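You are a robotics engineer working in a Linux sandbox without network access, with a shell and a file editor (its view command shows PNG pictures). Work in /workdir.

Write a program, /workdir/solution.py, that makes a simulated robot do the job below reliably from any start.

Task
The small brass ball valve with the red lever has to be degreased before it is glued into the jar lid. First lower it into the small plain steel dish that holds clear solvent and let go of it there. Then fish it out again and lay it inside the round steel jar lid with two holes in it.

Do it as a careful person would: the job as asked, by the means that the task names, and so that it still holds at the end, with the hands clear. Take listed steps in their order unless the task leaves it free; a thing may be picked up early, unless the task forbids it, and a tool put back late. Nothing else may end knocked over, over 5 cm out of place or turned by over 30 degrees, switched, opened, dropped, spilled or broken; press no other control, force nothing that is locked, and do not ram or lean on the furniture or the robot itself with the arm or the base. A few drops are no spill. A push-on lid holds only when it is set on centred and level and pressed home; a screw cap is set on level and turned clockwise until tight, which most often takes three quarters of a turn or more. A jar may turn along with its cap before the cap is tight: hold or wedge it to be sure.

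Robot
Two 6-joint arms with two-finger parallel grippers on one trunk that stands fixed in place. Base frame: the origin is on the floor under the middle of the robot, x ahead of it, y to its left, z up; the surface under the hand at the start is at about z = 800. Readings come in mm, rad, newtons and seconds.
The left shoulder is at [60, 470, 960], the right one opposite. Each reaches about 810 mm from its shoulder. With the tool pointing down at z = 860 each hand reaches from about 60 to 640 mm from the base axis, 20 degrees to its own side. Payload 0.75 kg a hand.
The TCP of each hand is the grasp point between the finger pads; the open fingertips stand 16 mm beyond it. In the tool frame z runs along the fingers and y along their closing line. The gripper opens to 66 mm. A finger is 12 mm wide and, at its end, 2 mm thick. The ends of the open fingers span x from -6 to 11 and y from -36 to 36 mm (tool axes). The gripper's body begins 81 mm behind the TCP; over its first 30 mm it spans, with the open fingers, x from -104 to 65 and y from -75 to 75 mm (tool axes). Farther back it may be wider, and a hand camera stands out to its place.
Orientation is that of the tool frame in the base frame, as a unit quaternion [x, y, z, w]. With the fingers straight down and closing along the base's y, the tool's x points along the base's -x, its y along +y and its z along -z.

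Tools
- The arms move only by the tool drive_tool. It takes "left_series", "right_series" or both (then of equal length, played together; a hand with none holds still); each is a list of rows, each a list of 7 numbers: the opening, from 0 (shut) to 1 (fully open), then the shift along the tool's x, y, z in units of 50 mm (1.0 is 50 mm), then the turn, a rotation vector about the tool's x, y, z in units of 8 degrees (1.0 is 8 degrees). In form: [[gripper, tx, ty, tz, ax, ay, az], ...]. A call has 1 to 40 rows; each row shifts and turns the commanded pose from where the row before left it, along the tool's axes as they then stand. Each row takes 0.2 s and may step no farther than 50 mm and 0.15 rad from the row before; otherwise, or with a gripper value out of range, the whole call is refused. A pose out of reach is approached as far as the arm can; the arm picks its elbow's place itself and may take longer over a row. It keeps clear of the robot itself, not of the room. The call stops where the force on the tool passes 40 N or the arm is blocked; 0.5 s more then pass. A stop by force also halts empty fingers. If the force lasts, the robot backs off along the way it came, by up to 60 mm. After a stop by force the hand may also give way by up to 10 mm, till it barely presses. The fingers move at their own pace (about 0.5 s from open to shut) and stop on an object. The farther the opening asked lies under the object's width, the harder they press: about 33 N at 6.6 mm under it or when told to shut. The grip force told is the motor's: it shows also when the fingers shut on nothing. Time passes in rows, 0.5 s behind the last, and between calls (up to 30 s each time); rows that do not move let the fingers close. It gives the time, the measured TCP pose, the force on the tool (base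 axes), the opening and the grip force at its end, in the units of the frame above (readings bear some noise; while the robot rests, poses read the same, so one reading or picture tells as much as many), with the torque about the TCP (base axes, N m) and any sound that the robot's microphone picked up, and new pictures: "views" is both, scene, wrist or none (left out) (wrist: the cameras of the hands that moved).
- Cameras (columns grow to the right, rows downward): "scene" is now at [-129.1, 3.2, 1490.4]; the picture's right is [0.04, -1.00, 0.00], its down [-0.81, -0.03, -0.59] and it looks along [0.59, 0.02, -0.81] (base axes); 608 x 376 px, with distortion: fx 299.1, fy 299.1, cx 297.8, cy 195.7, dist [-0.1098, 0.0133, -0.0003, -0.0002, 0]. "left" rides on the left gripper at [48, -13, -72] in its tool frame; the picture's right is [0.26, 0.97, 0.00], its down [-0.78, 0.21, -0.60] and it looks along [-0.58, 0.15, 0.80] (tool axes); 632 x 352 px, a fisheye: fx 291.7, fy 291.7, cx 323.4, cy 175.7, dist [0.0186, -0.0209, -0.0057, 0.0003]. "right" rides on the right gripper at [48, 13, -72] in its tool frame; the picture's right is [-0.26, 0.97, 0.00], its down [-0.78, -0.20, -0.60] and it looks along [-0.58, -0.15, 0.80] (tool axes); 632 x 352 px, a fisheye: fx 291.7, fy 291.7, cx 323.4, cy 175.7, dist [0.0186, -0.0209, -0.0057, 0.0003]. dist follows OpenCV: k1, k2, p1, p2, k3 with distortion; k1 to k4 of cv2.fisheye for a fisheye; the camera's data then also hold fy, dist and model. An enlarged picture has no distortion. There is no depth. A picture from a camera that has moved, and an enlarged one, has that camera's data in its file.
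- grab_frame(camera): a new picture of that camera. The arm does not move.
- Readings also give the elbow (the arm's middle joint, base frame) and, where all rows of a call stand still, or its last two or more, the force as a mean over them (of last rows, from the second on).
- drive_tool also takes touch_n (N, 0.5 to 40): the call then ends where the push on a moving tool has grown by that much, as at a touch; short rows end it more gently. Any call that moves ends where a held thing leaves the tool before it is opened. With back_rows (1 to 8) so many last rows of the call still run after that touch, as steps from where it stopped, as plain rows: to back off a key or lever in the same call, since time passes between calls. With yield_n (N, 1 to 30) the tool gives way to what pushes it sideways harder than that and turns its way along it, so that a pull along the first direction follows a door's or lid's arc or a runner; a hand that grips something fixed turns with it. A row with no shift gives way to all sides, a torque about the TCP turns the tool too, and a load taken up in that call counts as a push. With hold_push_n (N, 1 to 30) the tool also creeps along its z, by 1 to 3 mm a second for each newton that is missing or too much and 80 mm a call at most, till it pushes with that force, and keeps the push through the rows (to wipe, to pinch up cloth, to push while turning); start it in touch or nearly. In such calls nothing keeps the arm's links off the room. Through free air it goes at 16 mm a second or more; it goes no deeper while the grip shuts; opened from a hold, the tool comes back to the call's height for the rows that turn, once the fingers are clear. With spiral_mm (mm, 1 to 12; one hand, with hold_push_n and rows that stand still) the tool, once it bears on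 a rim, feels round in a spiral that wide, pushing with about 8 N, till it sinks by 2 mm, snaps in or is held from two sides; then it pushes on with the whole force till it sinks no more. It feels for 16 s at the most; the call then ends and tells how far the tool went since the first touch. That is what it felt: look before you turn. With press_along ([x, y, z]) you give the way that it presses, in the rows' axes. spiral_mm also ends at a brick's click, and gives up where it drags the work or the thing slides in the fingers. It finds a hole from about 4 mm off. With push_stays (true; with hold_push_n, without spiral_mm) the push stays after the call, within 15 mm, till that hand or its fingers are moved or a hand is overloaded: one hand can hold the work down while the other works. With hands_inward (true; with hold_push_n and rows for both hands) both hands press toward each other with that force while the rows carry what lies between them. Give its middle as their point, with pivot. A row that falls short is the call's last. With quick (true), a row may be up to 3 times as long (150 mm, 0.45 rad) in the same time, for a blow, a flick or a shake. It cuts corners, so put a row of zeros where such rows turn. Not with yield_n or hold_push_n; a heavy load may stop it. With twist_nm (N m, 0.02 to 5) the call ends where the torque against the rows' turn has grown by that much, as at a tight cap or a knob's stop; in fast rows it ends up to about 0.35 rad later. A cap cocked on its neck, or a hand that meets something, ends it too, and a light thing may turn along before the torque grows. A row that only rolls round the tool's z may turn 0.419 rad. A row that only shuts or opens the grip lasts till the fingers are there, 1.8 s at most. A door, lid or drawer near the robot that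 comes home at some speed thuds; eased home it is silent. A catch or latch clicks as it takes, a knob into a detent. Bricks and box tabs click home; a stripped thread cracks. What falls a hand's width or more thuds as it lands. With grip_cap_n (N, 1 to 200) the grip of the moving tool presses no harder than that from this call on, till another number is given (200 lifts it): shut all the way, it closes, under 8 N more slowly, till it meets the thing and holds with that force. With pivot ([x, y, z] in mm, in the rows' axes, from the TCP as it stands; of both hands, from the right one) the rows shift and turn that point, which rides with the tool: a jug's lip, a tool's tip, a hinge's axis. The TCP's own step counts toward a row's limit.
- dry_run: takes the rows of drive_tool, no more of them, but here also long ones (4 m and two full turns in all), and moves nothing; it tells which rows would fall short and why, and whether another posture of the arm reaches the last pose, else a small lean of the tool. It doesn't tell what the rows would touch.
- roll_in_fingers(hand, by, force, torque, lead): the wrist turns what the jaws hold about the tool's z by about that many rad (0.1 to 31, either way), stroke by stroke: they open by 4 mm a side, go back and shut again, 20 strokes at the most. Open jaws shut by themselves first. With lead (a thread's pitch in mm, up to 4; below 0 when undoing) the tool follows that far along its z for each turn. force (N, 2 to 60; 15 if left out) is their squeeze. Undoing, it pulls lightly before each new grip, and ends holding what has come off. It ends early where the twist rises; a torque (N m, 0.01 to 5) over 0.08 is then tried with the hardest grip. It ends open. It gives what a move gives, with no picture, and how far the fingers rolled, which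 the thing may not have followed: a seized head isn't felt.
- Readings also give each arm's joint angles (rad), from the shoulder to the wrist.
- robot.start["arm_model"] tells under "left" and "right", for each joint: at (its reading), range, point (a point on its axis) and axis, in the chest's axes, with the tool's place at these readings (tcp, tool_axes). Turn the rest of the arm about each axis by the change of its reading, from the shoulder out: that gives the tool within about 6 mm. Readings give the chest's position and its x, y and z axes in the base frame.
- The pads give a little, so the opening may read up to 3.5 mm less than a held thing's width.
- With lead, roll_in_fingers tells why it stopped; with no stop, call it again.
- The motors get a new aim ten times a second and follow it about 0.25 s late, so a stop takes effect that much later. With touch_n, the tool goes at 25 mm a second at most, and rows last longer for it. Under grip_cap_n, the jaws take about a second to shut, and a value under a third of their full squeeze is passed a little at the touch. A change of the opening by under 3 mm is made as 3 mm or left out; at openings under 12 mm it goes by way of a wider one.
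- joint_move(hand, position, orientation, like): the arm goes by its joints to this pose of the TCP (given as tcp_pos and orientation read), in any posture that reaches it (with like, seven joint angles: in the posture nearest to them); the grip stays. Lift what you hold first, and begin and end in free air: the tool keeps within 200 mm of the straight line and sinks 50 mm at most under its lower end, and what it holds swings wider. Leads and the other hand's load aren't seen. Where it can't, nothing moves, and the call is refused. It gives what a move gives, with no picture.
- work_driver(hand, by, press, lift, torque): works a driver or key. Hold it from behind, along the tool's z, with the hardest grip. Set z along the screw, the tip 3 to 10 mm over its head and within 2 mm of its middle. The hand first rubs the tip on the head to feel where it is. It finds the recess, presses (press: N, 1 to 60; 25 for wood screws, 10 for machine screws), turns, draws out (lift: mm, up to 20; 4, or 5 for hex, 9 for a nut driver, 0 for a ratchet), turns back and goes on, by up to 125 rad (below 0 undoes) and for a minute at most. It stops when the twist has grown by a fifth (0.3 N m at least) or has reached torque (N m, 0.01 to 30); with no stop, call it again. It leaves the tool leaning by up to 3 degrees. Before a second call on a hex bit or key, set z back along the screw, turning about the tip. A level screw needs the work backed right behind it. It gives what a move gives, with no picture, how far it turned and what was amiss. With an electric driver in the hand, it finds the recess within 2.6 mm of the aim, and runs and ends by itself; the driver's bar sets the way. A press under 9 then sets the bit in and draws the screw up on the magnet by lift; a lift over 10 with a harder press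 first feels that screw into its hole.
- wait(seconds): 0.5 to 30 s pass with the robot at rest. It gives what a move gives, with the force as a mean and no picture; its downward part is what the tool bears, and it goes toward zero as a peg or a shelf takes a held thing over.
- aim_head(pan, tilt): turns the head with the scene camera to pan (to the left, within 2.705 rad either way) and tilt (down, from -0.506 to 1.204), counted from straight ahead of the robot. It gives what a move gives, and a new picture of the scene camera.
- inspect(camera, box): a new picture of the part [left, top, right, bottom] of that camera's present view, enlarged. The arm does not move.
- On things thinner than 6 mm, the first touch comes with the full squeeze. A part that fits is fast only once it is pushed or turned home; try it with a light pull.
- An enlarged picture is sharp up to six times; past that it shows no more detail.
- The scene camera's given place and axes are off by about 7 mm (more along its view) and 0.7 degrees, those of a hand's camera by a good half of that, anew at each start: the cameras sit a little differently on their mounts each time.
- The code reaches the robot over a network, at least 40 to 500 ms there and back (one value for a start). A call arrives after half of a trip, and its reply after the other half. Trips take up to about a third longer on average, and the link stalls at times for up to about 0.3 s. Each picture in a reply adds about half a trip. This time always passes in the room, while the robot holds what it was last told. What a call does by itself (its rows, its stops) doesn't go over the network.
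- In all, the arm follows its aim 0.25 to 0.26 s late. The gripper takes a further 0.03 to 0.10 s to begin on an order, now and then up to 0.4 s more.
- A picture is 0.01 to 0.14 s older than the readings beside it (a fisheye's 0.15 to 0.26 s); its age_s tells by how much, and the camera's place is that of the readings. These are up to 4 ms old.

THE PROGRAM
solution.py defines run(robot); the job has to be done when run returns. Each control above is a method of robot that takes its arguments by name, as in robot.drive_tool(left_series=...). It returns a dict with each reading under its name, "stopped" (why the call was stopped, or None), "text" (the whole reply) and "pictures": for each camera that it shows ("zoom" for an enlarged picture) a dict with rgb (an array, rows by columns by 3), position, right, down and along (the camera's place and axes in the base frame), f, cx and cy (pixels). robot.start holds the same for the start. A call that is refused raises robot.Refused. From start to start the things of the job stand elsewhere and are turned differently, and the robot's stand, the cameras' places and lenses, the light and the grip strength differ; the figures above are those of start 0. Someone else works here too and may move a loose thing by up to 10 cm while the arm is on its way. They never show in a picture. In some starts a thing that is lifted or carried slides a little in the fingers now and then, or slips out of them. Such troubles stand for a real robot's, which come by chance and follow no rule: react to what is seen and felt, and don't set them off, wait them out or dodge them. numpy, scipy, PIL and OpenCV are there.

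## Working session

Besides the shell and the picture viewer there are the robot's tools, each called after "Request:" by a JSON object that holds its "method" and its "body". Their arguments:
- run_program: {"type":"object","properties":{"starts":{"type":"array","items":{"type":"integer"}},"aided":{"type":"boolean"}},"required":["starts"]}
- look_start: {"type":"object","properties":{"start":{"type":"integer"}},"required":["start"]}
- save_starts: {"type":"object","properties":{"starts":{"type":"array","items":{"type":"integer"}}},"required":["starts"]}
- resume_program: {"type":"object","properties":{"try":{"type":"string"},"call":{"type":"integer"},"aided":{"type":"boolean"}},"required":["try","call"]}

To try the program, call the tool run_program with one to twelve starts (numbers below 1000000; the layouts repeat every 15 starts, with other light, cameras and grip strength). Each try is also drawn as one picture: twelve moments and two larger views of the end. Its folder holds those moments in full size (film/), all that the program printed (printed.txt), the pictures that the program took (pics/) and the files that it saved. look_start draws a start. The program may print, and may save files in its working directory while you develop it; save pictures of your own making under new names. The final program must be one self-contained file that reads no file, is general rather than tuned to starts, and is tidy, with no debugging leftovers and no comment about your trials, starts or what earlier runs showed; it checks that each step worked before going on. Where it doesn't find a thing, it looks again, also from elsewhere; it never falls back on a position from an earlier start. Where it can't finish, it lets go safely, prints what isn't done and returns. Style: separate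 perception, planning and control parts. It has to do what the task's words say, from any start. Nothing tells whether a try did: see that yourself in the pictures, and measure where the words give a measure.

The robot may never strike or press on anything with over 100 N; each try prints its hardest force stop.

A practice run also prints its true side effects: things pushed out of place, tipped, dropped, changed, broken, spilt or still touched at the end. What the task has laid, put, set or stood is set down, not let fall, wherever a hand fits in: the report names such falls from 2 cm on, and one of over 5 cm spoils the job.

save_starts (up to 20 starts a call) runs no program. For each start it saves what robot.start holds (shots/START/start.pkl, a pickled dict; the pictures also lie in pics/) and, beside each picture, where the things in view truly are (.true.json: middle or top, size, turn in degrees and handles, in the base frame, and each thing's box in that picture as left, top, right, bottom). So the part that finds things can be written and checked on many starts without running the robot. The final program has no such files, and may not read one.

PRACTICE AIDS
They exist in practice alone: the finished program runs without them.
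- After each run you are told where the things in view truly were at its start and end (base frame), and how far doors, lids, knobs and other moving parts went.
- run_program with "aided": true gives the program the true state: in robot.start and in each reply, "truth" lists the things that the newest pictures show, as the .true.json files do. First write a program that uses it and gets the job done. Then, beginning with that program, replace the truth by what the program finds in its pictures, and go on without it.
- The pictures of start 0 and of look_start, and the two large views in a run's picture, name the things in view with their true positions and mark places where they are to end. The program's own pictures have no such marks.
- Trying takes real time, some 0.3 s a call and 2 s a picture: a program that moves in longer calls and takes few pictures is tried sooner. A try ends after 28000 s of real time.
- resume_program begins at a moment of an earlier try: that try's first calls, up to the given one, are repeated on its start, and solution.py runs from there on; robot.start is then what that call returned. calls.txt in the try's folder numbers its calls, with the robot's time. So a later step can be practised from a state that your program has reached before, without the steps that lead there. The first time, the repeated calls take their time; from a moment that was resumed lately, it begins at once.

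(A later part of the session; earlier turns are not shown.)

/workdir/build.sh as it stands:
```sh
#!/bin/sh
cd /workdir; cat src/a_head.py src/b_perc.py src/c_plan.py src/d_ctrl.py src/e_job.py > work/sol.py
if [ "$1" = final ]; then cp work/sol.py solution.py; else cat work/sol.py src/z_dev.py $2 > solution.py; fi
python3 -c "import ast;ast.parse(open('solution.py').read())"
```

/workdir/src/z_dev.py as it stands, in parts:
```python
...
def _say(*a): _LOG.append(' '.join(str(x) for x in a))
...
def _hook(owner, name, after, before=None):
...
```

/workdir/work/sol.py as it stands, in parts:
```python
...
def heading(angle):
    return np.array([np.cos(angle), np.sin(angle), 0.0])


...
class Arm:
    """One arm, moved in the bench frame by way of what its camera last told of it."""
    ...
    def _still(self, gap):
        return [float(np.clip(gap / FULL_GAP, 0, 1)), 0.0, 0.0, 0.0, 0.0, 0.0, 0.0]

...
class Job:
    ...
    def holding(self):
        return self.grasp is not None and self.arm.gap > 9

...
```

```bash
cd /workdir && find . -name "*.true.json" | head; ls -la shots/0 shots/0/pics; python3 - <<'E'
import json,glob,re,numpy as np
R={}
for run in sorted(glob.glob('runs/0*_*')):
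    n=int(run.split('start')[1])
    try: L=open(run+'/dev.txt').read().split('\n')
    except: continue
    ves=[l for l in L if 'vessels' in l]; fv=[l for l in L if 'find_valve' in l and 'None' not in l]
    if len(ves)<2 or not fv: continue
    P=[np.array(x.split(','),float) for x in re.findall(r'array\(\[(.*?)\]',ves[1])]
    V=[np.array(re.search(r'\[(.*?)\]',l).group(1).split(),float)[:2] for l in fv]
    if len(P)<2 or len(V)<3: continue
    R.setdefault(n%15,[]).append('%d: v%s l%s d%s'%(n,np.round(V[1]-P[0]),np.round(P[1]-P[0]),np.round(V[2]-V[1])))
for k in sorted(R): print(k,' | '.join(R[k]))
E
```

```text
shots/0:
total 1992
drwxr-xr-x  3 agent agent    4096 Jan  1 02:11 .
drwxr-xr-x 17 agent agent    4096 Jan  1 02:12 ..
drwxr-xr-x  2 agent agent    4096 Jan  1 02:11 pics
-rw-r--r--  1 agent agent 2025672 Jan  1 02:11 start.pkl

shots/0/pics:
total 952
drwxr-xr-x 2 agent agent   4096 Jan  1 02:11 .
drwxr-xr-x 3 agent agent   4096 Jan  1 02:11 ..
-rw-r--r-- 1 agent agent    272 Jan  1  1970 000_left.json
-rw-r--r-- 1 agent agent 290047 Jan  1  1970 000_left.png
-rw-r--r-- 1 agent agent    274 Jan  1  1970 000_right.json
-rw-r--r-- 1 agent agent 318787 Jan  1  1970 000_right.png
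-rw-r--r-- 1 agent agent    275 Jan  1  1970 000_scene.json
-rw-r--r-- 1 agent agent 340990 Jan  1  1970 000_scene.png
0 15: v[ 213. -187.] l[-136. -305.] d[0. 0.] | 30: v[ 212. -184.] l[-134. -301.] d[-0.  0.]
1 16: v[250. -35.] l[ -55. -262.] d[-0.  0.] | 31: v[250. -32.] l[ -52. -262.] d[-0.  0.]
2 2: v[216. -49.] l[ -90. -266.] d[-0. -0.] | 2: v[216. -49.] l[ -90. -266.] d[0. 0.] | 17: v[219. -49.] l[ -91. -271.] d[-0. -0.] | 32: v[214. -46.] l[ -86. -263.] d[-0. -0.]
3 18: v[223. -80.] l[ -96. -268.] d[-0.  0.] | 33: v[228. -85.] l[-101. -275.] d[0. 0.]
4 19: v[ 220. -101.] l[ -59. -347.] d[-0. -0.] | 34: v[ 224. -104.] l[ -62. -356.] d[0. 0.]
5 20: v[228. -30.] l[ -95. -198.] d[-0.  0.] | 35: v[230. -31.] l[ -97. -199.] d[-0.  0.]
6 21: v[199. -11.] l[-139. -232.] d[-0.  0.] | 36: v[203. -12.] l[-143. -238.] d[-0.  0.]
7 22: v[299. -70.] l[   4. -338.] d[-0.  0.]
8 23: v[193. -61.] l[-118. -336.] d[ 0. -0.]
9 24: v[ 295. -131.] l[   6. -287.] d[0. 0.]
10 25: v[204. -82.] l[-119. -202.] d[ 0. -0.]
11 26: v[249. -55.] l[ -77. -206.] d[0. 0.]
12 27: v[ 221. -153.] l[ -63. -345.] d[0. 0.]
13 28: v[ 233. -132.] l[ -93. -215.] d[-0.  0.]
14 14: v[ 225. -167.] l[-101. -439.] d[-0. -0.] | 29: v[ 224. -168.] l[-102. -436.] d[-0. -0.]
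```

```bash
cd /workdir && grep -n "set_down dish" -B3 -A3 runs/013_start33/dev.txt | cut -c1-170; sed -n 26,32p runs/013_start33/calls.txt | cut -c1-200; cat > solution.py <<'E'
import numpy as np
def run(robot):
    def show(t,r,full=False): print(t,r['stopped'],r['left_tcp_pos'],r['left_orientation'],r['left_finger_gap'],r['left_grip_force']); full and print(r['text'])
    show('start',robot.start,True)
    r=robot.drive_tool(left_series=[[0,0,0,0,0,0,0]]*6,grip_cap_n=1,views='none'); show('cap',r)
    for k in range(4):
        rows=[[0,0,0,0,0,0,0],[0,0,0,-1.5,0,0,0],[0,0,0,0,0,0,0],[0,0,0,1.5,0,0,0]]*3
        r=robot.drive_tool(left_series=rows,quick=True,views='none'); show('shake',r,bool(r['stopped']))
        if r['stopped']: break
    r=robot.drive_tool(left_series=[[0,0,0,0,0,0,0]]*6,views='none'); show('still',r)
    print(robot.dry_run(left_series=[[0,0,0,0,0,0,0]])['text'])
E
```

```text
28-  #26 t=55 l 4 tip [627.  110.3 806.1] yaw -0 lean 35 gap 25.2 lag [ 2.9 -1.  17.5] F [-2.  2. -4.] grip 26.6 
29-  #27 t=56 l 4 tip [627.3 109.6 810.6] yaw -0 lean 35 gap 25.2 lag [ 4.9 -2.1 29.7] F [ 13. -11.  -8.] grip 27.0 
30-  #28 t=58 l 6 tip [602.1 110.9 852.6] yaw 0 lean 36 gap 25.2 lag [-0.6 -2.2 25.1] F [ 23. -19.  -5.] grip 27.0 
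31:== set_down dish
32-    plan_release [394.3 202.6 808.7] yaw 0 lean 35 gap 43.0
33-  #29 t=62 l 17 tip [349.  202.2 869.7] yaw 0 lean 35 gap 25.2 lag [-1.9  0.6  6.2] F [  9. -11.  -6.] grip 26.8 
34-  #30 t=64 l 6 tip [364.2 204.8 854.4] yaw 0 lean 35 gap 25.2 lag [-0.1 -2.1 -2.4] F [-6.  4.  4.] grip 26.6 
26 55.0 s drive_tool
27 56.4 s drive_tool
28 58.2 s drive_tool
29 62.3 s drive_tool
30 64.1 s drive_tool
31 66.8 s drive_tool
32 69.1 s drive_tool
```

Request:
{"method": "resume_program", "body": {"try": "013_start33", "call": 28}}

```text
start 33: the program ran to its end; ended at 75 s after 7 calls; force stops 0; side effects: valve is still touched; valve lever is still touched; picture: runs/014_start33/film.png
truly, at the start (base frame, mm): 
truly, at the end (base frame, mm): 
start None [593.6, 105.8, 870.0] [0.053, 0.945, 0.018, 0.323] 25.2 27.1
clock: 58.2
left_tcp_pos: [593.6, 105.8, 870.0]
left_orientation: [0.053, 0.945, 0.018, 0.323]
left_force: [22.1, -18.7, -4.0]
left_wrist_torque: [-0.15, -0.02, -0.05]
left_finger_gap: 25.2
left_grip_force: 27.1
left_joint angles: [0.724, 0.836, 0.0, 1.035, -0.579, 0.831, 0.911]
left_elbow: [256.9, 295.9, 1117.0]
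right_tcp_pos: [298.9, -521.4, 1099.0]
right_orientation: [0.0, 1.0, 0.013, 0.001]
right_force: [0.2, 0.2, -1.7]
right_wrist_torque: [0.0, 0.0, 0.0]
right_finger_gap: 66.0
right_grip_force: 0.0
right_joint angles: [-0.234, -0.368, 0.0, 1.815, 0.026, 1.7, -0.23]
right_elbow: [8.9, -458.1, 1261.1]
left joints allow a turn about the tool's z of: [3.84, -2.094]
chest position: [-0.2, -0.0, 960.0]
chest axes: [[1.0, 0.0, 0.0], [0.0, 1.0, 0.0], [0.0, 0.0, 1.0]]
head pan, tilt: [0.0, 0.871]
cap None [592.4, 105.7, 869.9] [0.054, 0.945, 0.017, 0.323] 26.4 3.0
shake None [588.0, 106.9, 892.7] [0.049, 0.942, 0.011, 0.333] 26.4 2.9
shake None [588.2, 105.1, 892.2] [0.049, 0.942, 0.012, 0.333] 26.4 3.2
shake None [588.9, 106.8, 894.2] [0.051, 0.942, 0.012, 0.331] 26.4 2.6
shake None [589.1, 106.0, 892.7] [0.051, 0.942, 0.012, 0.331] 26.4 3.0
still None [591.2, 104.5, 891.9] [0.051, 0.942, 0.01, 0.333] 26.4 3.0
every row is in reach
```

```bash
cd /workdir && cat > solution.py <<'E'
import numpy as np
def run(robot):
    def show(t,r): print(t,r['stopped'],r['left_tcp_pos'],r['left_finger_gap'],r['left_grip_force'],'|',[l for l in r['text'].split('\n') if not l.startswith(('left','right','chest','head','clock'))])
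    r=robot.drive_tool(left_series=[[0,0,0,-.2,0,0,0]]*4+[[0,0,0,.2,0,0,0]]*4,views='none',touch_n=0.5); show('touch',r)
    r=robot.drive_tool(left_series=[[0,0,0,0,0,0,0]]*4,views='none'); show('still',r)
    r=robot.drive_tool(left_series=[[0,0,0,0,0,0,1]]*4+[[0,0,0,0,0,0,-1]]*4,views='none',twist_nm=0.02); show('twist',r)
    r=robot.drive_tool(left_series=[[0,0,0,0,0,0,0]]*4,views='none'); show('still',r)
    p=np.array(r['left_tcp_pos'])+[0,0,20]
    r=robot.joint_move(hand='left',position=p.tolist(),orientation=r['left_orientation'],like=r['left_joint angles']); show('joint %s'%p,r)
    r=robot.drive_tool(left_series=[[.41,0,0,0,0,0,0]]+[[.41,0,.3,0,0,0,0]]*8,views='none'); show('loose',r)
    r=robot.drive_tool(left_series=[[0,0,0,0,0,0,0]]*4,views='none'); show('still',r)
E
```

```text
(no output)
```

Request:
{"method": "resume_program", "body": {"try": "013_start33", "call": 28}}

```text
start 33: the program ran to its end; ended at 70 s after 7 calls; force stops 0; side effects: brass ball valve was let fall 3 cm into its place; picture: runs/015_start33/film.png
truly, at the start (base frame, mm): 
truly, at the end (base frame, mm): 
touch stopped in row 2 (left hand): the force on the tool changed by as much as was asked; the commanded pose now lies on the row's line, as far along as the tool got [590.2, 104.9, 875.8] 25.2 26.8 | ["stopped in row 2 (left hand): the force on the tool changed by as much as was asked; the commanded pose now lies on the row's line, as far along as the tool got"]
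still None [590.5, 104.8, 875.9] 25.2 26.8 | []
twist None [591.4, 104.5, 876.4] 25.2 26.7 | []
still None [591.5, 104.6, 876.3] 25.2 27.1 | []
joint [591.5 104.6 896.3] None [587.5, 108.0, 874.0] 25.2 26.8 | []
loose None [599.1, 224.0, 876.8] 27.2 0.0 | []
still None [598.3, 224.6, 876.5] 0.0 20.2 | []
```

```bash
cd /workdir && cat > work/x_stale.py <<'E'


# ---- stale beliefs
_rng=[None]; _todo=set()
def _shift():
    r=_rng[0]; return heading(r.uniform(-np.pi,np.pi))*r.uniform(25,100)
def _once(tag):
    if tag in _todo: _todo.discard(tag); return True
def _after_survey(r,job):
    d=_shift(); job.valve=replace(job.valve,centre=job.valve.centre+d,yaw=job.valve.yaw+_rng[0].uniform(-.3,.3)); _say('!! valve stale by',d)
def _before_set(job,name):
    if _once(name):
        d=_shift(); v=job.vessels[name]; job.vessels[name]=replace(v,centre=v.centre+d); _say('!!',name,'stale by',d)
def _after_deg(r,job):
    d=_shift(); v=job.vessels['dish']; job.vessels['dish']=replace(v,centre=v.centre+d); job.valve=replace(job.valve,centre=job.valve.centre+d); _say('!! dish+valve stale by',d)
_hook(Job,'survey',_after_survey); _hook(Job,'set_down',None,_before_set); _hook(Job,'degrease',_after_deg)
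_run2=run
def run(robot):
    _rng[0]=np.random.default_rng(int(abs(sum(robot.start['left_tcp_pos'])+sum(robot.start['right_tcp_pos']))*10)); _todo.update(['dish','lid'])
    _run2(robot)
E
./build.sh dev work/x_stale.py
```

```text
(no output)
```

Request:
{"method": "run_program", "body": {"starts": [0,1,2,3,4,5,6,7,8,9,10,14]}}

```text
start 0: the program ran to its end; ended at 212 s after 99 calls; force stops 0; side effects: none; picture: runs/016_start0/film.png
truly, at the start (base frame, mm): 
truly, at the end (base frame, mm): brass ball valve middle [327.0, 7.0, 810.0], turned -92.0 degrees; steel solvent dish middle [462.0, 304.0, 816.0], turned -178.0 degrees; steel jar lid middle [332.0, 4.0, 815.0], turned -90.0 degrees; brass lock nut middle [496.0, 560.0, 803.0], turned -50.0 degrees; sandpaper scrap middle [529.0, 528.0, 801.0], its own corners [[487.0, 525.0, 800.0], [521.0, 487.0, 805.0], [570.0, 531.0, 802.0], [535.0, 570.0, 802.0]], 100% lying open
truly, parts that move: red valve lever turns from 90 (shut) to 0 (open) degrees: 24 at the start, 23.9 to 24 on the way, 23.9 at the end
Done: the valve has been in the solvent and lies in the lid.

start 1: the program ran to its end; ended at 224 s after 129 calls; force stops 0; side effects: none; picture: runs/016_start1/film.png
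truly, at the start (base frame, mm): 
truly, at the end (base frame, mm): 
truly, parts that move: red valve lever turns from 90 (shut) to 0 (open) degrees: 24 at the start, 23.8 to 24 on the way, 23.8 at the end
Done: the valve has been in the solvent and lies in the lid.

start 2: the program ran to its end; ended at 199 s after 103 calls; force stops 0; side effects: none; picture: runs/016_start2/film.png
truly, at the start (base frame, mm): 
truly, at the end (base frame, mm): brass ball valve middle [314.0, -45.0, 810.0], turned -92.0 degrees; steel solvent dish middle [408.0, 220.0, 816.0], turned -109.0 degrees; steel jar lid middle [320.0, -46.0, 815.0], turned -8.0 degrees; brass lock nut middle [446.0, 610.0, 803.0], turned -50.0 degrees; sandpaper scrap middle [479.0, 578.0, 801.0], its own corners [[437.0, 575.0, 800.0], [471.0, 537.0, 805.0], [520.0, 581.0, 802.0], [485.0, 620.0, 802.0]], 100% lying open; blue shop towel middle [605.0, -411.0, 811.0], its own corners [[544.0, -352.0, 803.0], [540.0, -363.0, 808.0], [524.0, -373.0, 810.0], [544.0, -352.0, 818.0]], 29% lying open; hand brush middle [547.0, -743.0, 818.0], turned -86.0 degrees
truly, parts that move: red valve lever turns from 90 (shut) to 0 (open) degrees: 24.1 at the start, 24.1 to 24.1 on the way, 24.1 at the end
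Done: the valve has been in the solvent and lies in the lid.

start 3: the program ran to its end; ended at 174 s after 95 calls; force stops 0; side effects: none; picture: runs/016_start3/film.png
truly, at the start (base frame, mm): 
truly, at the end (base frame, mm): 
truly, parts that move: red valve lever turns from 90 (shut) to 0 (open) degrees: 24 at the start, 23.9 to 24 on the way, 23.9 at the end
Done: the valve has been in the solvent and lies in the lid.

start 4: the program ran to its end; ended at 195 s after 108 calls; force stops 0; side effects: none; picture: runs/016_start4/film.png
truly, at the start (base frame, mm): 
truly, at the end (base frame, mm): brass ball valve middle [337.0, -125.0, 810.0], turned -151.0 degrees; steel solvent dish middle [400.0, 224.0, 816.0], turned 90.0 degrees; steel jar lid middle [343.0, -130.0, 815.0], turned 14.0 degrees; brass lock nut middle [446.0, 560.0, 803.0], turned -50.0 degrees; sandpaper scrap middle [479.0, 528.0, 801.0], its own corners [[437.0, 525.0, 800.0], [471.0, 487.0, 805.0], [520.0, 531.0, 802.0], [485.0, 570.0, 802.0]], 100% lying open; blue shop towel middle [605.0, -461.0, 811.0], its own corners [[544.0, -402.0, 803.0], [540.0, -413.0, 808.0], [524.0, -423.0, 810.0], [544.0, -402.0, 818.0]], 29% lying open
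truly, parts that move: red valve lever turns from 90 (shut) to 0 (open) degrees: 24 at the start, 23.9 to 24 on the way, 23.9 at the end
Done: the valve has been in the solvent and lies in the lid.

start 5: the program ran to its end; ended at 207 s after 94 calls; force stops 0; side effects: none; picture: runs/016_start5/film.png
truly, at the start (base frame, mm): 
truly, at the end (base frame, mm): 
truly, parts that move: red valve lever turns from 90 (shut) to 0 (open) degrees: 24 at the start, 24 to 24.1 on the way, 24.1 at the end
Done: the valve has been in the solvent and lies in the lid.

start 6: the program ran to its end; ended at 250 s after 106 calls; force stops 0; side effects: none; picture: runs/016_start6/film.png
truly, at the start (base frame, mm): 
truly, at the end (base frame, mm): 
truly, parts that move: red valve lever turns from 90 (shut) to 0 (open) degrees: 23.8 at the start, 23.8 to 23.8 on the way, 23.8 at the end
Done: the valve has been in the solvent and lies in the lid.

start 7: the program ran to its end; ended at 209 s after 106 calls; force stops 0; side effects: none; picture: runs/016_start7/film.png
truly, at the start (base frame, mm): 
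truly, at the end (base frame, mm): 
truly, parts that move: red valve lever turns from 90 (shut) to 0 (open) degrees: 23.8 at the start, 23.7 to 23.8 on the way, 23.7 at the end
Done: the valve has been in the solvent and lies in the lid.

start 8: the program ran to its end; ended at 207 s after 106 calls; force stops 0; side effects: none; picture: runs/016_start8/film.png
truly, at the start (base frame, mm): 
truly, at the end (base frame, mm): 
truly, parts that move: red valve lever turns from 90 (shut) to 0 (open) degrees: 24 at the start, 24 to 24 on the way, 24 at the end
Done: the valve has been in the solvent and lies in the lid.

start 9: the program ran to its end; ended at 160 s after 85 calls; force stops 0; side effects: none; picture: runs/016_start9/film.png
truly, at the start (base frame, mm): 
truly, at the end (base frame, mm): 
truly, parts that move: red valve lever turns from 90 (shut) to 0 (open) degrees: 24.1 at the start, 24.1 to 24.1 on the way, 24.1 at the end
Done: the valve has been in the solvent and lies in the lid.

start 10: the program ran to its end; ended at 199 s after 102 calls; force stops 0; side effects: none; picture: runs/016_start10/film.png
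truly, at the start (base frame, mm): 
truly, at the end (base frame, mm): brass ball valve middle [298.0, 59.0, 810.0], turned -90.0 degrees; steel solvent dish middle [421.0, 256.0, 816.0], turned 82.0 degrees; steel jar lid middle [301.0, 56.0, 815.0], turned 5.0 degrees; brass lock nut middle [446.0, 610.0, 803.0], turned -50.0 degrees; sandpaper scrap middle [479.0, 578.0, 801.0], its own corners [[437.0, 575.0, 800.0], [471.0, 537.0, 805.0], [520.0, 581.0, 802.0], [485.0, 620.0, 802.0]], 100% lying open; blue shop towel middle [605.0, -411.0, 811.0], its own corners [[544.0, -352.0, 803.0], [540.0, -363.0, 808.0], [524.0, -373.0, 810.0], [544.0, -352.0, 818.0]], 29% lying open; hand brush middle [547.0, -743.0, 818.0], turned -86.0 degrees
truly, parts that move: red valve lever turns from 90 (shut) to 0 (open) degrees: 24 at the start, 23.9 to 24 on the way, 24 at the end
Done: the valve has been in the solvent and lies in the lid.

start 14: the program ran to its end; ended at 200 s after 107 calls; force stops 0; side effects: none; picture: runs/016_start14/film.png
truly, at the start (base frame, mm): 
truly, at the end (base frame, mm): brass ball valve middle [295.0, -93.0, 810.0], turned -129.0 degrees; steel solvent dish middle [399.0, 341.0, 816.0], turned 122.0 degrees; steel jar lid middle [298.0, -98.0, 815.0], turned -136.0 degrees; brass lock nut middle [446.0, 610.0, 803.0], turned -50.0 degrees; sandpaper scrap middle [479.0, 578.0, 801.0], its own corners [[437.0, 575.0, 800.0], [471.0, 537.0, 805.0], [520.0, 581.0, 802.0], [485.0, 620.0, 802.0]], 100% lying open; blue shop towel middle [605.0, -411.0, 811.0], its own corners [[544.0, -352.0, 803.0], [540.0, -363.0, 808.0], [524.0, -373.0, 810.0], [544.0, -352.0, 818.0]], 29% lying open; hand brush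 middle [547.0, -743.0, 818.0], turned -86.0 degrees
truly, parts that move: red valve lever turns from 90 (shut) to 0 (open) degrees: 24 at the start, 23.9 to 24.1 on the way, 24.1 at the end
Done: the valve has been in the solvent and lies in the lid.
```

```bash
cd /workdir && python3 work/summ.py runs/016_* | cut -c1-200; grep -v "^  #\|correct\|plan_" runs/016_start1/dev.txt | cut -c1-150
```

```text
016_start0 | survey pick Svalve >dish pick >lid Svalve withdraw | mountNone 0 of 2 minscore 0.53 Vnone 1 Rnone 0 locfail 1 Fmax 29 stops 0 moved [0.1, 0.4] ('-11', '21') (('-8', '37'), ('-2', '15'))
016_start1 | survey pick Svalve >dish Svessel dish pick Svalve >lid Svessel lid Svalve withdraw | mountNone 0 of 2 minscore 0.56 Vnone 2 Rnone 4 locfail 2 Fmax 28 stops 0 moved [0.0, 0.1] ('-10', '25'
016_start10 | survey pick Svalve >dish pick >lid Svalve withdraw | mountNone 0 of 2 minscore 0.58 Vnone 1 Rnone 0 locfail 0 Fmax 31 stops 0 moved [0.0, 0.0] ('16', '15') (('-2', '25'), ('2', '15'))
016_start14 | survey pick >dish pick Svalve >lid Svessel lid Svalve withdraw | mountNone 0 of 2 minscore 0.53 Vnone 1 Rnone 2 locfail 1 Fmax 34 stops 0 moved [0.1, 0.1] ('6', '15') (('-2', '25'), ('-3
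016_start2 | survey pick >dish pick Svalve >lid Svalve withdraw | mountNone 0 of 2 minscore 0.54 Vnone 1 Rnone 0 locfail 0 Fmax 35 stops 0 moved [0.1, 0.0] ('-1', '17') (('-2', '25'), ('0', '15'))
016_start3 | survey pick >dish pick >lid Svessel lid Svalve withdraw | mountNone 1 of 3 minscore 0.57 Vnone 0 Rnone 1 locfail 1 Fmax 33 stops 0 moved None ('13', '35') (('-2', '33'), ('0', '15'))
016_start4 | survey pick Svalve >dish Svessel dish pick >lid Svessel lid Svalve withdraw | mountNone 0 of 2 minscore 0.56 Vnone 1 Rnone 2 locfail 1 Fmax 35 stops 0 moved [0.0, 0.1] ('3', '33') (('-2',
016_start5 | survey pick >dish pick >lid Svessel lid Svalve withdraw | mountNone 0 of 2 minscore 0.55 Vnone 0 Rnone 4 locfail 2 Fmax 32 stops 0 moved None ('4', '31') (('-8', '37'), ('0', '15'))
016_start6 | survey pick Svalve >dish Svessel dish pick >lid Svalve withdraw | mountNone 0 of 2 minscore 0.55 Vnone 1 Rnone 1 locfail 1 Fmax 34 stops 0 moved [0.1, 0.1] ('-3', '43') (('0', '33'), ('-3
016_start7 | survey pick Svalve >dish pick >lid Svalve withdraw | mountNone 0 of 3 minscore 0.54 Vnone 1 Rnone 1 locfail 2 Fmax 36 stops 0 moved [0.2, 0.1] ('-13', '49') (('-8', '37'), ('-67', '37'))
016_start8 | survey pick >dish Svessel dish pick Svalve >lid Svalve withdraw | mountNone 0 of 3 minscore 0.61 Vnone 1 Rnone 2 locfail 0 Fmax 33 stops 0 moved [0.0, 0.1] ('10', '15') (('0', '23'), ('-3
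016_start9 | survey pick >dish pick >lid Svalve withdraw | mountNone 0 of 2 minscore 0.5 Vnone 0 Rnone 0 locfail 0 Fmax 31 stops 0 moved None ('-17', '53') (('0', '33'), ('3', '15'))
== survey
    vessels {'dish': (array([359.7,  99.1]), 64.5), 'lid': (array([ 307.4, -159.4]), 74.5)}
    find_valve 12 [604.   66.6 808.5] yaw 0 roll 3 score 0.62
    vessels {'dish': (array([366.6,  99.1]), 65.0), 'lid': (array([ 313.9, -160.7]), 75.1)}
    find_valve 12 [613.8  66.6 808.5] yaw 0 roll 3 score 0.63
    mount [ 40.8 -13.1 -67.2]
    mount [ 40.6 -13.1 -67.3]
!! valve stale by [-13.1  52.3   0. ]
== pick
    find_valve 1 None
== search_valve
    refind 12 125 [366.6  99.1] -> [366.6  99.1] [100. 100.]
    refind 12 125 [ 313.9 -160.7] -> [ 313.9 -160.6] [100.  94.]
    find_valve 12 [613.8  66.5 808.5] yaw 0 roll 3 score 0.63
    find_valve 1 [613.8  67.  808.5] yaw 0 roll 6 score 0.62
    find_valve 1 [614.   67.  808.5] yaw 0 roll 6 score 0.58
    find_valve 1 [615.1  66.9 808.5] yaw 0 roll 6 score 0.56
!! dish stale by [ 41.9 -56.5   0. ]
== set_down dish
    refind 1 125 [408.5  42.6] -> None None
== search_vessel dish
    refind 4 125 [408.5  42.6] -> None None
    refind 1 125 [408.5  42.6] -> None None
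    refind 1 125 [408.5  42.6] -> [366.3  99.8] [45. 98.]
    refind 1 125 [366.3  99.8] -> [367.4  98.8] [ 47. 100.]
    refind 1 125 [367.4  98.8] -> [369.6  98.8] [ 44. 100.]
    refind 1 125 [369.6  98.8] -> [368.3  99.1] [ 58. 100.]
    find_valve 1 [366.1 103.4 811.5] yaw -3 roll 6 score 0.66
!! dish+valve stale by [95.2 -4.8  0. ]
== pick
    refind 1 125 [463.5  94.2] -> [365.7  99.1] [ 37. 100.]
    find_valve 1 None
== search_valve
    refind 12 125 [365.7  99.1] -> [366.6  99.1] [100. 100.]
    refind 12 125 [ 313.9 -160.6] -> [ 313.9 -160.6] [100.  94.]
    find_valve 12 [365.4 103.  811.5] yaw -3 roll 0 score 0.65
    refind 1 125 [366.6  99.1] -> [368.3  99.1] [ 58. 100.]
    find_valve 1 [366.1 103.2 811.5] yaw -3 roll 3 score 0.66
    refind 1 125 [368.3  99.1] -> [369.2  99. ] [ 50. 100.]
    find_valve 1 [366.  103.1 811.5] yaw -3 roll 3 score 0.65
    LOCATE FAILED
    LOCATE FAILED
    refind 1 125 [369.2  99. ] -> [368.2  98.7] [ 46. 100.]
    find_valve 1 [365.5 102.9 811.5] yaw -3 roll 3 score 0.65
!! lid stale by [-80.8  25.1   0. ]
== set_down lid
    refind 1 125 [ 233.1 -135.5] -> None None
== search_vessel lid
    refind 6 125 [ 233.1 -135.5] -> [ 314.  -160.8] [100.  83.]
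    refind 1 125 [ 314.  -160.8] -> [ 312.3 -158.6] [ 40. 100.]
    LOCATE FAILED
    LOCATE FAILED
    refind 1 125 [ 312.3 -158.6] -> [ 312.5 -159.1] [42. 90.]
    refind 1 125 [ 312.5 -159.1] -> [ 314.5 -160.7] [55. 92.]
    find_valve 1 [ 307.4 -153.9  810. ] yaw -45 roll 3 score 0.66
== search_valve
    refind 12 125 [368.2  98.7] -> [366.6  99.1] [100. 100.]
    refind 12 125 [ 314.5 -160.7] -> [ 313.8 -160.7] [100.  94.]
    find_valve 12 [ 306.9 -154.   810. ] yaw -45 roll 0 score 0.62
== withdraw
```

```bash
cd /workdir && cat > work/x_drop.py <<'E'


# ---- drops
_rng=[None]; _todo=set(); _state={}
def _before_set(job,name): _state['name']=name; _state['job']=job
_hook(Job,'set_down',None,_before_set)
_play0=Arm._play
def _play1(arm,rows,picture=False):
    job=_state.get('job')
    if job and job.holding() and _state['name'] in _todo and len(rows)>=9:
        _todo.discard(_state['name']); k=int(_rng[0].integers(1,len(rows)-1)); rows=[list(r) for r in rows]+[arm._still(0)]*5
        for r in rows[k:k+4]: r[0]=0.5
        _say('!! drop at row',k,'of',len(rows)-5)
    return _play0(arm,rows,picture)
Arm._play=_play1
_run2=run
def run(robot):
    _rng[0]=np.random.default_rng(int(abs(sum(robot.start['left_tcp_pos'])+sum(robot.start['right_tcp_pos']))*10)); _todo.update(['dish','lid'])
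    _run2(robot)
E
./build.sh dev work/x_drop.py
```

```text
(no output)
```

Request:
{"method": "run_program", "body": {"starts": [0,1,2,3,4,5,6,7,8,9,10,14]}}

```text
start 0: the program ran to its end; ended at 93 s after 36 calls; force stops 0; side effects: brass ball valve was let fall 4 cm into its place; picture: runs/017_start0/film.png
truly, at the start (base frame, mm): 
truly, at the end (base frame, mm): brass ball valve middle [637.0, 130.0, 808.0], turned -96.0 degrees; steel solvent dish middle [462.0, 304.0, 816.0], turned -178.0 degrees; steel jar lid middle [332.0, 4.0, 815.0], turned -90.0 degrees; brass lock nut middle [496.0, 560.0, 803.0], turned -50.0 degrees; sandpaper scrap middle [529.0, 528.0, 801.0], its own corners [[487.0, 525.0, 800.0], [521.0, 487.0, 805.0], [570.0, 531.0, 802.0], [535.0, 570.0, 802.0]], 100% lying open
truly, parts that move: red valve lever turns from 90 (shut) to 0 (open) degrees: 24 at the start, 24 to 24 on the way, 24 at the end
The valve has slipped out of the fingers; picking it up again.
Not done: lower the valve into the solvent; lay it in the lid (the valve lies out of reach).

start 1: the program ran to its end; ended at 302 s after 139 calls; force stops 0; side effects: lid was pushed out of place; picture: runs/017_start1/film.png
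truly, at the start (base frame, mm): 
truly, at the end (base frame, mm): 
truly, parts that move: red valve lever turns from 90 (shut) to 0 (open) degrees: 24 at the start, 24 to 24.2 on the way, 24 at the end
The valve has slipped out of the fingers; picking it up again.
The valve has slipped out of the fingers; picking it up again.
Not done: lay it in the lid (the lid was not found again).

start 2: the program ran to its end; ended at 269 s after 137 calls; force stops 0; side effects: none; picture: runs/017_start2/film.png
truly, at the start (base frame, mm): 
truly, at the end (base frame, mm): brass ball valve middle [318.0, -50.0, 811.0], turned 93.0 degrees; steel solvent dish middle [408.0, 220.0, 816.0], turned -109.0 degrees; steel jar lid middle [320.0, -46.0, 815.0], turned -8.0 degrees; brass lock nut middle [446.0, 610.0, 803.0], turned -50.0 degrees; sandpaper scrap middle [479.0, 578.0, 801.0], its own corners [[437.0, 575.0, 800.0], [471.0, 537.0, 805.0], [520.0, 581.0, 802.0], [485.0, 620.0, 802.0]], 100% lying open; blue shop towel middle [605.0, -411.0, 811.0], its own corners [[544.0, -352.0, 803.0], [540.0, -363.0, 808.0], [524.0, -373.0, 810.0], [544.0, -352.0, 818.0]], 29% lying open; hand brush middle [547.0, -743.0, 818.0], turned -86.0 degrees
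truly, parts that move: red valve lever turns from 90 (shut) to 0 (open) degrees: 24.1 at the start, 24 to 24.1 on the way, 24 at the end
The valve has slipped out of the fingers; picking it up again.
The valve has slipped out of the fingers; picking it up again.
Done: the valve has been in the solvent and lies in the lid.

start 3: the program ran to its end; ended at 267 s after 137 calls; force stops 0; side effects: none; picture: runs/017_start3/film.png
truly, at the start (base frame, mm): 
truly, at the end (base frame, mm): 
truly, parts that move: red valve lever turns from 90 (shut) to 0 (open) degrees: 24 at the start, 24 to 24 on the way, 24 at the end
The valve has slipped out of the fingers; picking it up again.
The valve has slipped out of the fingers; picking it up again.
Done: the valve has been in the solvent and lies in the lid.

start 4: the program ran to its end; ended at 262 s after 124 calls; force stops 0; side effects: none; picture: runs/017_start4/film.png
truly, at the start (base frame, mm): 
truly, at the end (base frame, mm): brass ball valve middle [340.0, -128.0, 810.0], turned -128.0 degrees; steel solvent dish middle [400.0, 224.0, 816.0], turned 90.0 degrees; steel jar lid middle [343.0, -130.0, 815.0], turned 14.0 degrees; brass lock nut middle [446.0, 560.0, 803.0], turned -50.0 degrees; sandpaper scrap middle [479.0, 528.0, 801.0], its own corners [[437.0, 525.0, 800.0], [471.0, 487.0, 805.0], [520.0, 531.0, 802.0], [485.0, 570.0, 802.0]], 100% lying open; blue shop towel middle [605.0, -461.0, 811.0], its own corners [[544.0, -402.0, 803.0], [540.0, -413.0, 808.0], [524.0, -423.0, 810.0], [544.0, -402.0, 818.0]], 29% lying open
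truly, parts that move: red valve lever turns from 90 (shut) to 0 (open) degrees: 23.9 at the start, 23.9 to 23.9 on the way, 23.9 at the end
The valve has slipped out of the fingers; picking it up again.
The valve has slipped out of the fingers; picking it up again.
Done: the valve has been in the solvent and lies in the lid.

start 5: the program ran to its end; ended at 117 s after 47 calls; force stops 0; side effects: brass ball valve was let fall 5 cm into its place; picture: runs/017_start5/film.png
truly, at the start (base frame, mm): 
truly, at the end (base frame, mm): 
The valve has slipped out of the fingers; picking it up again.
Not done: lower the valve into the solvent; lay it in the lid (the valve lies out of reach).

start 6: the program ran to its end; ended at 255 s after 98 calls; force stops 0; side effects: valve was dropped, not set down; brass ball valve was let fall 7 cm into its place; picture: runs/017_start6/film.png
truly, at the start (base frame, mm): 
truly, at the end (base frame, mm): 
truly, parts that move: red valve lever turns from 90 (shut) to 0 (open) degrees: 23.3 at the start, 23.3 to 23.3 on the way, 23.3 at the end
The valve has slipped out of the fingers; picking it up again.
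The valve has slipped out of the fingers; picking it up again.
Not done: lay it in the lid (the valve lies out of reach).

start 7: the program ran to its end; ended at 247 s after 121 calls; force stops 0; side effects: none; picture: runs/017_start7/film.png
truly, at the start (base frame, mm): 
truly, at the end (base frame, mm): brass ball valve middle [332.0, -186.0, 810.0], turned -158.0 degrees; steel solvent dish middle [330.0, 138.0, 816.0], turned -85.0 degrees; steel jar lid middle [333.0, -189.0, 815.0], turned -3.0 degrees; brass lock nut middle [446.0, 510.0, 803.0], turned -50.0 degrees; sandpaper scrap middle [479.0, 478.0, 801.0], its own corners [[437.0, 475.0, 800.0], [471.0, 437.0, 805.0], [520.0, 481.0, 802.0], [485.0, 520.0, 802.0]], 100% lying open; blue shop towel middle [605.0, -511.0, 811.0], its own corners [[544.0, -452.0, 803.0], [540.0, -463.0, 808.0], [524.0, -473.0, 810.0], [544.0, -452.0, 818.0]], 29% lying open; red valve lever middle [324.0, -203.0, 813.0], turned to 23.8 degrees (shut 90.0, open 0.0)
truly, parts that move: red valve lever turns from 90 (shut) to 0 (open) degrees: 23.9 at the start, 23.8 to 23.9 on the way, 23.8 at the end
The valve has slipped out of the fingers; picking it up again.
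The valve has slipped out of the fingers; picking it up again.
Done: the valve has been in the solvent and lies in the lid.

start 8: the program ran to its end; ended at 293 s after 128 calls; force stops 0; side effects: valve was dropped, not set down; brass ball valve was let fall 6 cm into its place; picture: runs/017_start8/film.png
truly, at the start (base frame, mm): 
truly, at the end (base frame, mm): 
truly, parts that move: red valve lever turns from 90 (shut) to 0 (open) degrees: 24.1 at the start, 24.1 to 24.1 on the way, 24.1 at the end
The valve has slipped out of the fingers; picking it up again.
The valve has slipped out of the fingers; picking it up again.
Not done: lay it in the lid (the valve lies out of reach).

start 9: the program ran to its end; ended at 219 s after 118 calls; force stops 0; side effects: none; picture: runs/017_start9/film.png
truly, at the start (base frame, mm): 
truly, at the end (base frame, mm): 
The valve has slipped out of the fingers; picking it up again.
The valve has slipped out of the fingers; picking it up again.
Done: the valve has been in the solvent and lies in the lid.

start 10: the program ran to its end; ended at 253 s after 116 calls; force stops 0; side effects: valve was dropped, not set down; brass ball valve was let fall 6 cm into its place; picture: runs/017_start10/film.png
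truly, at the start (base frame, mm): 
truly, at the end (base frame, mm): brass ball valve middle [298.0, 59.0, 810.0], turned -108.0 degrees; steel solvent dish middle [421.0, 256.0, 816.0], turned 82.0 degrees; steel jar lid middle [301.0, 56.0, 815.0], turned 5.0 degrees; brass lock nut middle [446.0, 610.0, 803.0], turned -50.0 degrees; sandpaper scrap middle [479.0, 578.0, 801.0], its own corners [[437.0, 575.0, 800.0], [471.0, 537.0, 805.0], [520.0, 581.0, 802.0], [485.0, 620.0, 802.0]], 100% lying open; blue shop towel middle [605.0, -411.0, 811.0], its own corners [[544.0, -352.0, 803.0], [540.0, -363.0, 808.0], [524.0, -373.0, 810.0], [544.0, -352.0, 818.0]], 29% lying open; hand brush middle [547.0, -743.0, 818.0], turned -86.0 degrees
The valve has slipped out of the fingers; picking it up again.
The valve has slipped out of the fingers; picking it up again.
Done: the valve has been in the solvent and lies in the lid.

start 14: the program ran to its end; ended at 257 s after 136 calls; force stops 0; side effects: none; picture: runs/017_start14/film.png
truly, at the start (base frame, mm): 
truly, at the end (base frame, mm): brass ball valve middle [295.0, -88.0, 810.0], turned -125.0 degrees; steel solvent dish middle [399.0, 340.0, 816.0], turned 122.0 degrees; steel jar lid middle [298.0, -98.0, 815.0], turned -136.0 degrees; brass lock nut middle [446.0, 610.0, 803.0], turned -50.0 degrees; sandpaper scrap middle [479.0, 578.0, 801.0], its own corners [[437.0, 575.0, 800.0], [471.0, 537.0, 805.0], [520.0, 581.0, 802.0], [485.0, 620.0, 802.0]], 100% lying open; blue shop towel middle [605.0, -411.0, 811.0], its own corners [[544.0, -352.0, 803.0], [540.0, -363.0, 808.0], [524.0, -373.0, 810.0], [544.0, -352.0, 818.0]], 29% lying open; hand brush middle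 [547.0, -743.0, 818.0], turned -86.0 degrees
truly, parts that move: red valve lever turns from 90 (shut) to 0 (open) degrees: 24 at the start, 23.9 to 24 on the way, 23.9 at the end; pump switch turns from -13 (shut) to 13 (open) degrees: -13 at the start, -13 to -13 on the way, -13 at the end
The valve has slipped out of the fingers; picking it up again.
The valve has slipped out of the fingers; picking it up again.
Done: the valve has been in the solvent and lies in the lid.
```

```bash
cd /workdir && for s in 0 5 6 8; do echo "#### $s"; grep -A40 '!! drop' runs/017_start$s/dev.txt | grep -v "correct\|LOCATE" | tail -16 | cut -c1-150; done
```

```text
#### 0
!! drop at row 2 of 18
  #29 t=75 l 23 tip [402.5 306.2 872.3] yaw -8 lean 38 gap 0.0 lag [0.4 1.3 3.6] F [11. -8. -5.] grip 22.3 
  #30 t=77 l 6 tip [419.8 306.1 854.6] yaw -8 lean 39 gap 0.0 lag [ 2.5 -1.4 -2.6] F [-11.   3.   4.] grip 22.0 
  #31 t=80 l 5 tip [420.7 305.5 854.8] yaw -8 lean 39 gap 46.1 lag [ 1.6 -0.8 -2.8] F [-7.  2.  3.] grip 0.1 
    refind 1 125 [455.7 299.1] -> [457.7 298.9] [ 75. 100.]
    find_valve 1 [852.7 169.9 808.5] yaw -136 roll -126 score 0.49
== pick
== withdraw
  #33 t=86 l 3 tip [421.8 299.9 853.3] yaw -9 lean 39 gap 46.1 lag [ 2.5 -1.2  6.2] F [ 4. -1. -2.] grip 0.1 
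  #34 t=88 l 3 tip [422.6 298.9 862.7] yaw -9 lean 39 gap 46.1 lag [ 3.5 -1.4  6.8] F [ 4. -1. -7.] grip 0.1 
  #35 t=90 l 5 tip [406.2 301.8 893.4] yaw -9 lean 40 gap 46.1 lag [-2.6 -0.2  3.6] F [13. -5. -6.] grip 0.0 
  #36 t=93 l 12 tip [ 297.6  518.3 1085. ] yaw 0 lean 0 gap 46.1 lag [2.5 1.4 0.1] F [ -9.  -5. -10.] grip 0.0 
#### 5
  #37 t=91 l 6 tip [463.9 157.8 829.3] yaw -53 lean 16 gap 46.0 lag [-2.8  1.4 -8.3] F [ 2. -1.  6.] grip 0.1 
    refind 1 125 [446.7 152.5] -> [446.4 152.7] [ 39. 100.]
    find_valve 1 [466.8 159.8 811.5] yaw 127 roll -153 score 0.54
    plan_grasp [463.2 156.6 806.6] yaw -53 lean 15 gap 46.6 w 26.6
  #38 t=97 l 7 tip [463.9 156.6 807.9] yaw -53 lean 16 gap 46.0 lag [-3.4  1.6 -8.5] F [0. 2. 7.] grip 0.1 
  #39 t=98 l 2 tip [464.1 156.  807.1] yaw -53 lean 16 gap 46.0 lag [-3.6  2.2 -9. ] F [ 3. -1.  6.] grip 0.1 
    refind 1 125 [446.4 152.7] -> [448.8 152.5] [32. 97.]
    find_valve 1 [753.7  17.7 808.5] yaw 60 roll 6 score 0.51
  #41 t=104 l 4 tip [463.9 156.5 805.8] yaw -53 lean 16 gap 46.0 lag [-0.7 -0.4  5. ] F [ 9. -6. -1.] grip 0.0 
  #42 t=105 l 4 tip [464.  155.2 809.8] yaw -53 lean 16 gap 46.0 lag [ 1.7 -1.2 13.7] F [13. -9. -7.] grip 0.0 
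  #43 t=107 l 4 tip [467.  152.9 823.5] yaw -53 lean 18 gap 46.0 lag [ 1.3 -0.9 13.1] F [ 14. -12.  -6.] grip 0.1 
  #44 t=108 l 4 tip [461.5 157.3 849.5] yaw -53 lean 18 gap 46.0 lag [ 0.2  0.9 11.6] F [ 15. -12.  -5.] grip 0.0 
== withdraw
  #45 t=110 l 4 tip [462.2 157.4 860.9] yaw -53 lean 19 gap 46.0 lag [ 1.2 -0.4 13. ] F [10. -8. -7.] grip 0.0 
  #46 t=112 l 5 tip [455.2 163.4 891.6] yaw -53 lean 19 gap 46.0 lag [-0.3  1.6 11.5] F [ 14. -12.  -4.] grip 0.1 
  #47 t=116 l 17 tip [ 299.5  520.  1076.9] yaw 0 lean -1 gap 46.0 lag [ 0.3 -0.4  8.1] F [  2.  -1. -10.] grip 0.1 
#### 6
    find_valve 1 [363.4  61.7 808.5] yaw 140 roll 6 score 0.55
    plan_grasp [366.9  65.3 803.6] yaw -40 lean 15 gap 47.0 w 27.0
  #90 t=231 l 6 tip [362.3  68.4 824. ] yaw -40 lean 15 gap 46.4 lag [ 1.  0. -3.] F [-9. 10.  3.] grip 0.0 
    refind 1 125 [407.8 131.6] -> [408.3 131.8] [45. 96.]
    find_valve 1 [363.4  61.8 808.5] yaw 140 roll 9 score 0.49
    plan_grasp [366.9  65.4 803.6] yaw -40 lean 15 gap 47.1 w 27.1
  #91 t=236 l 7 tip [366.6  66.6 804.3] yaw -41 lean 15 gap 46.4 lag [ 1.2 -1.  -2.7] F [-9. 11.  4.] grip 0.1 
    refind 1 125 [408.3 131.8] -> [408.2 130.9] [ 32. 100.]
    find_valve 1 [755.2 -24.5 808.5] yaw -44 roll -162 score 0.48
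  #93 t=242 l 4 tip [368.9  66.7 805.5] yaw -40 lean 15 gap 46.4 lag [ 1.4 -2.9  9.6] F [ 0.  0. -2.] grip 0.0 
  #94 t=244 l 4 tip [369.6  65.3 809.4] yaw -40 lean 15 gap 46.4 lag [ 2.6 -3.9 18.8] F [ 1. -2. -9.] grip 0.1 
  #95 t=246 l 6 tip [362.6  70.4 852.7] yaw -40 lean 16 gap 46.4 lag [-1.  -0.4 14.1] F [ 10. -14.  -6.] grip 0.1 
== withdraw
  #96 t=248 l 4 tip [363.   69.2 863.7] yaw -40 lean 17 gap 46.4 lag [-0.2 -0.8 16. ] F [  8. -10.  -5.] grip 0.1 
  #97 t=250 l 4 tip [357.   73.8 892. ] yaw -40 lean 18 gap 46.4 lag [-1.8  1.1 14. ] F [ 10. -15.  -4.] grip 0.1 
  #98 t=255 l 19 tip [ 298.   519.7 1083.2] yaw 0 lean 0 gap 46.4 lag [2.  0.1 1.8] F [ -9.  -2. -10.] grip 0.0 
#### 8
  #78 t=187 l 4 tip [313.6 -54.4 815.8] yaw 10 lean 12 gap 38.0 lag [ 1.6 -3.6 25.5] F [ 2. -8. -8.] grip 0.1 
  #79 t=189 l 4 tip [315.9 -57.2 830.8] yaw 10 lean 12 gap 38.0 lag [ 0.3 -3.5 25.3] F [ 2. -7. -7.] grip 0.1 
  #80 t=190 l 3 tip [312.9 -56.4 850.3] yaw 10 lean 12 gap 38.0 lag [-0.9 -2.8 23. ] F [  8. -16.  -6.] grip 0.0 
== search_valve
  #81 t=192 l 4 tip [313.3 -59.3 865.6] yaw 10 lean 13 gap 38.0 lag [-0.5 -1.8 22.5] F [  8. -23.  -4.] grip 0.0 
  #82 t=193 l 4 tip [306.9 -55.9 886.5] yaw 10 lean 13 gap 38.0 lag [-0.4 -2.4 26. ] F [ 1. -4. -7.] grip 0.0 
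  #83 t=194 l 2 tip [306.3 -55.1 889.9] yaw 10 lean 13 gap 38.0 lag [-0.8 -2.8 26.1] F [ -1.   3. -10.] grip 0.2 
  #84 t=200 l 23 tip [ 296.8  519.2 1081.8] yaw -0 lean 0 gap 38.0 lag [3.3 0.7 3.1] F [ -9.  -4. -10.] grip 0.0 
    refind 12 125 [430.3 234.5] -> [428.6 234.7] [100. 100.]
    refind 12 125 [ 307.3 -102.2] -> [309.4 -98.9] [100.  88.]
    find_valve 12 [309.7 -45.  810. ] yaw 7 roll 9 score 0.68
    plan_grasp [313.  -49.5 805.6] yaw 15 lean 21 gap 47.1 w 27.1
  #97 t=215 l 36 tip [287.7 -54.9 875.6] yaw 15 lean 21 gap 47.2 lag [-0.8 -1.5  0.4] F [-7. 26. -2.] grip 0.1 
  #98 t=217 l 6 tip [297.1 -57.  852.7] yaw 15 lean 21 gap 47.2 lag [ 0.3  3.2 -4.7] F [ 0. -2.  5.] grip 0.1 
    refind 1 125 [309.4 -98.9] -> [309.9 -98.8] [45. 91.]
    find_valve 1 [310.1 -45.1 810. ] yaw 9 roll 9 score 0.62
```

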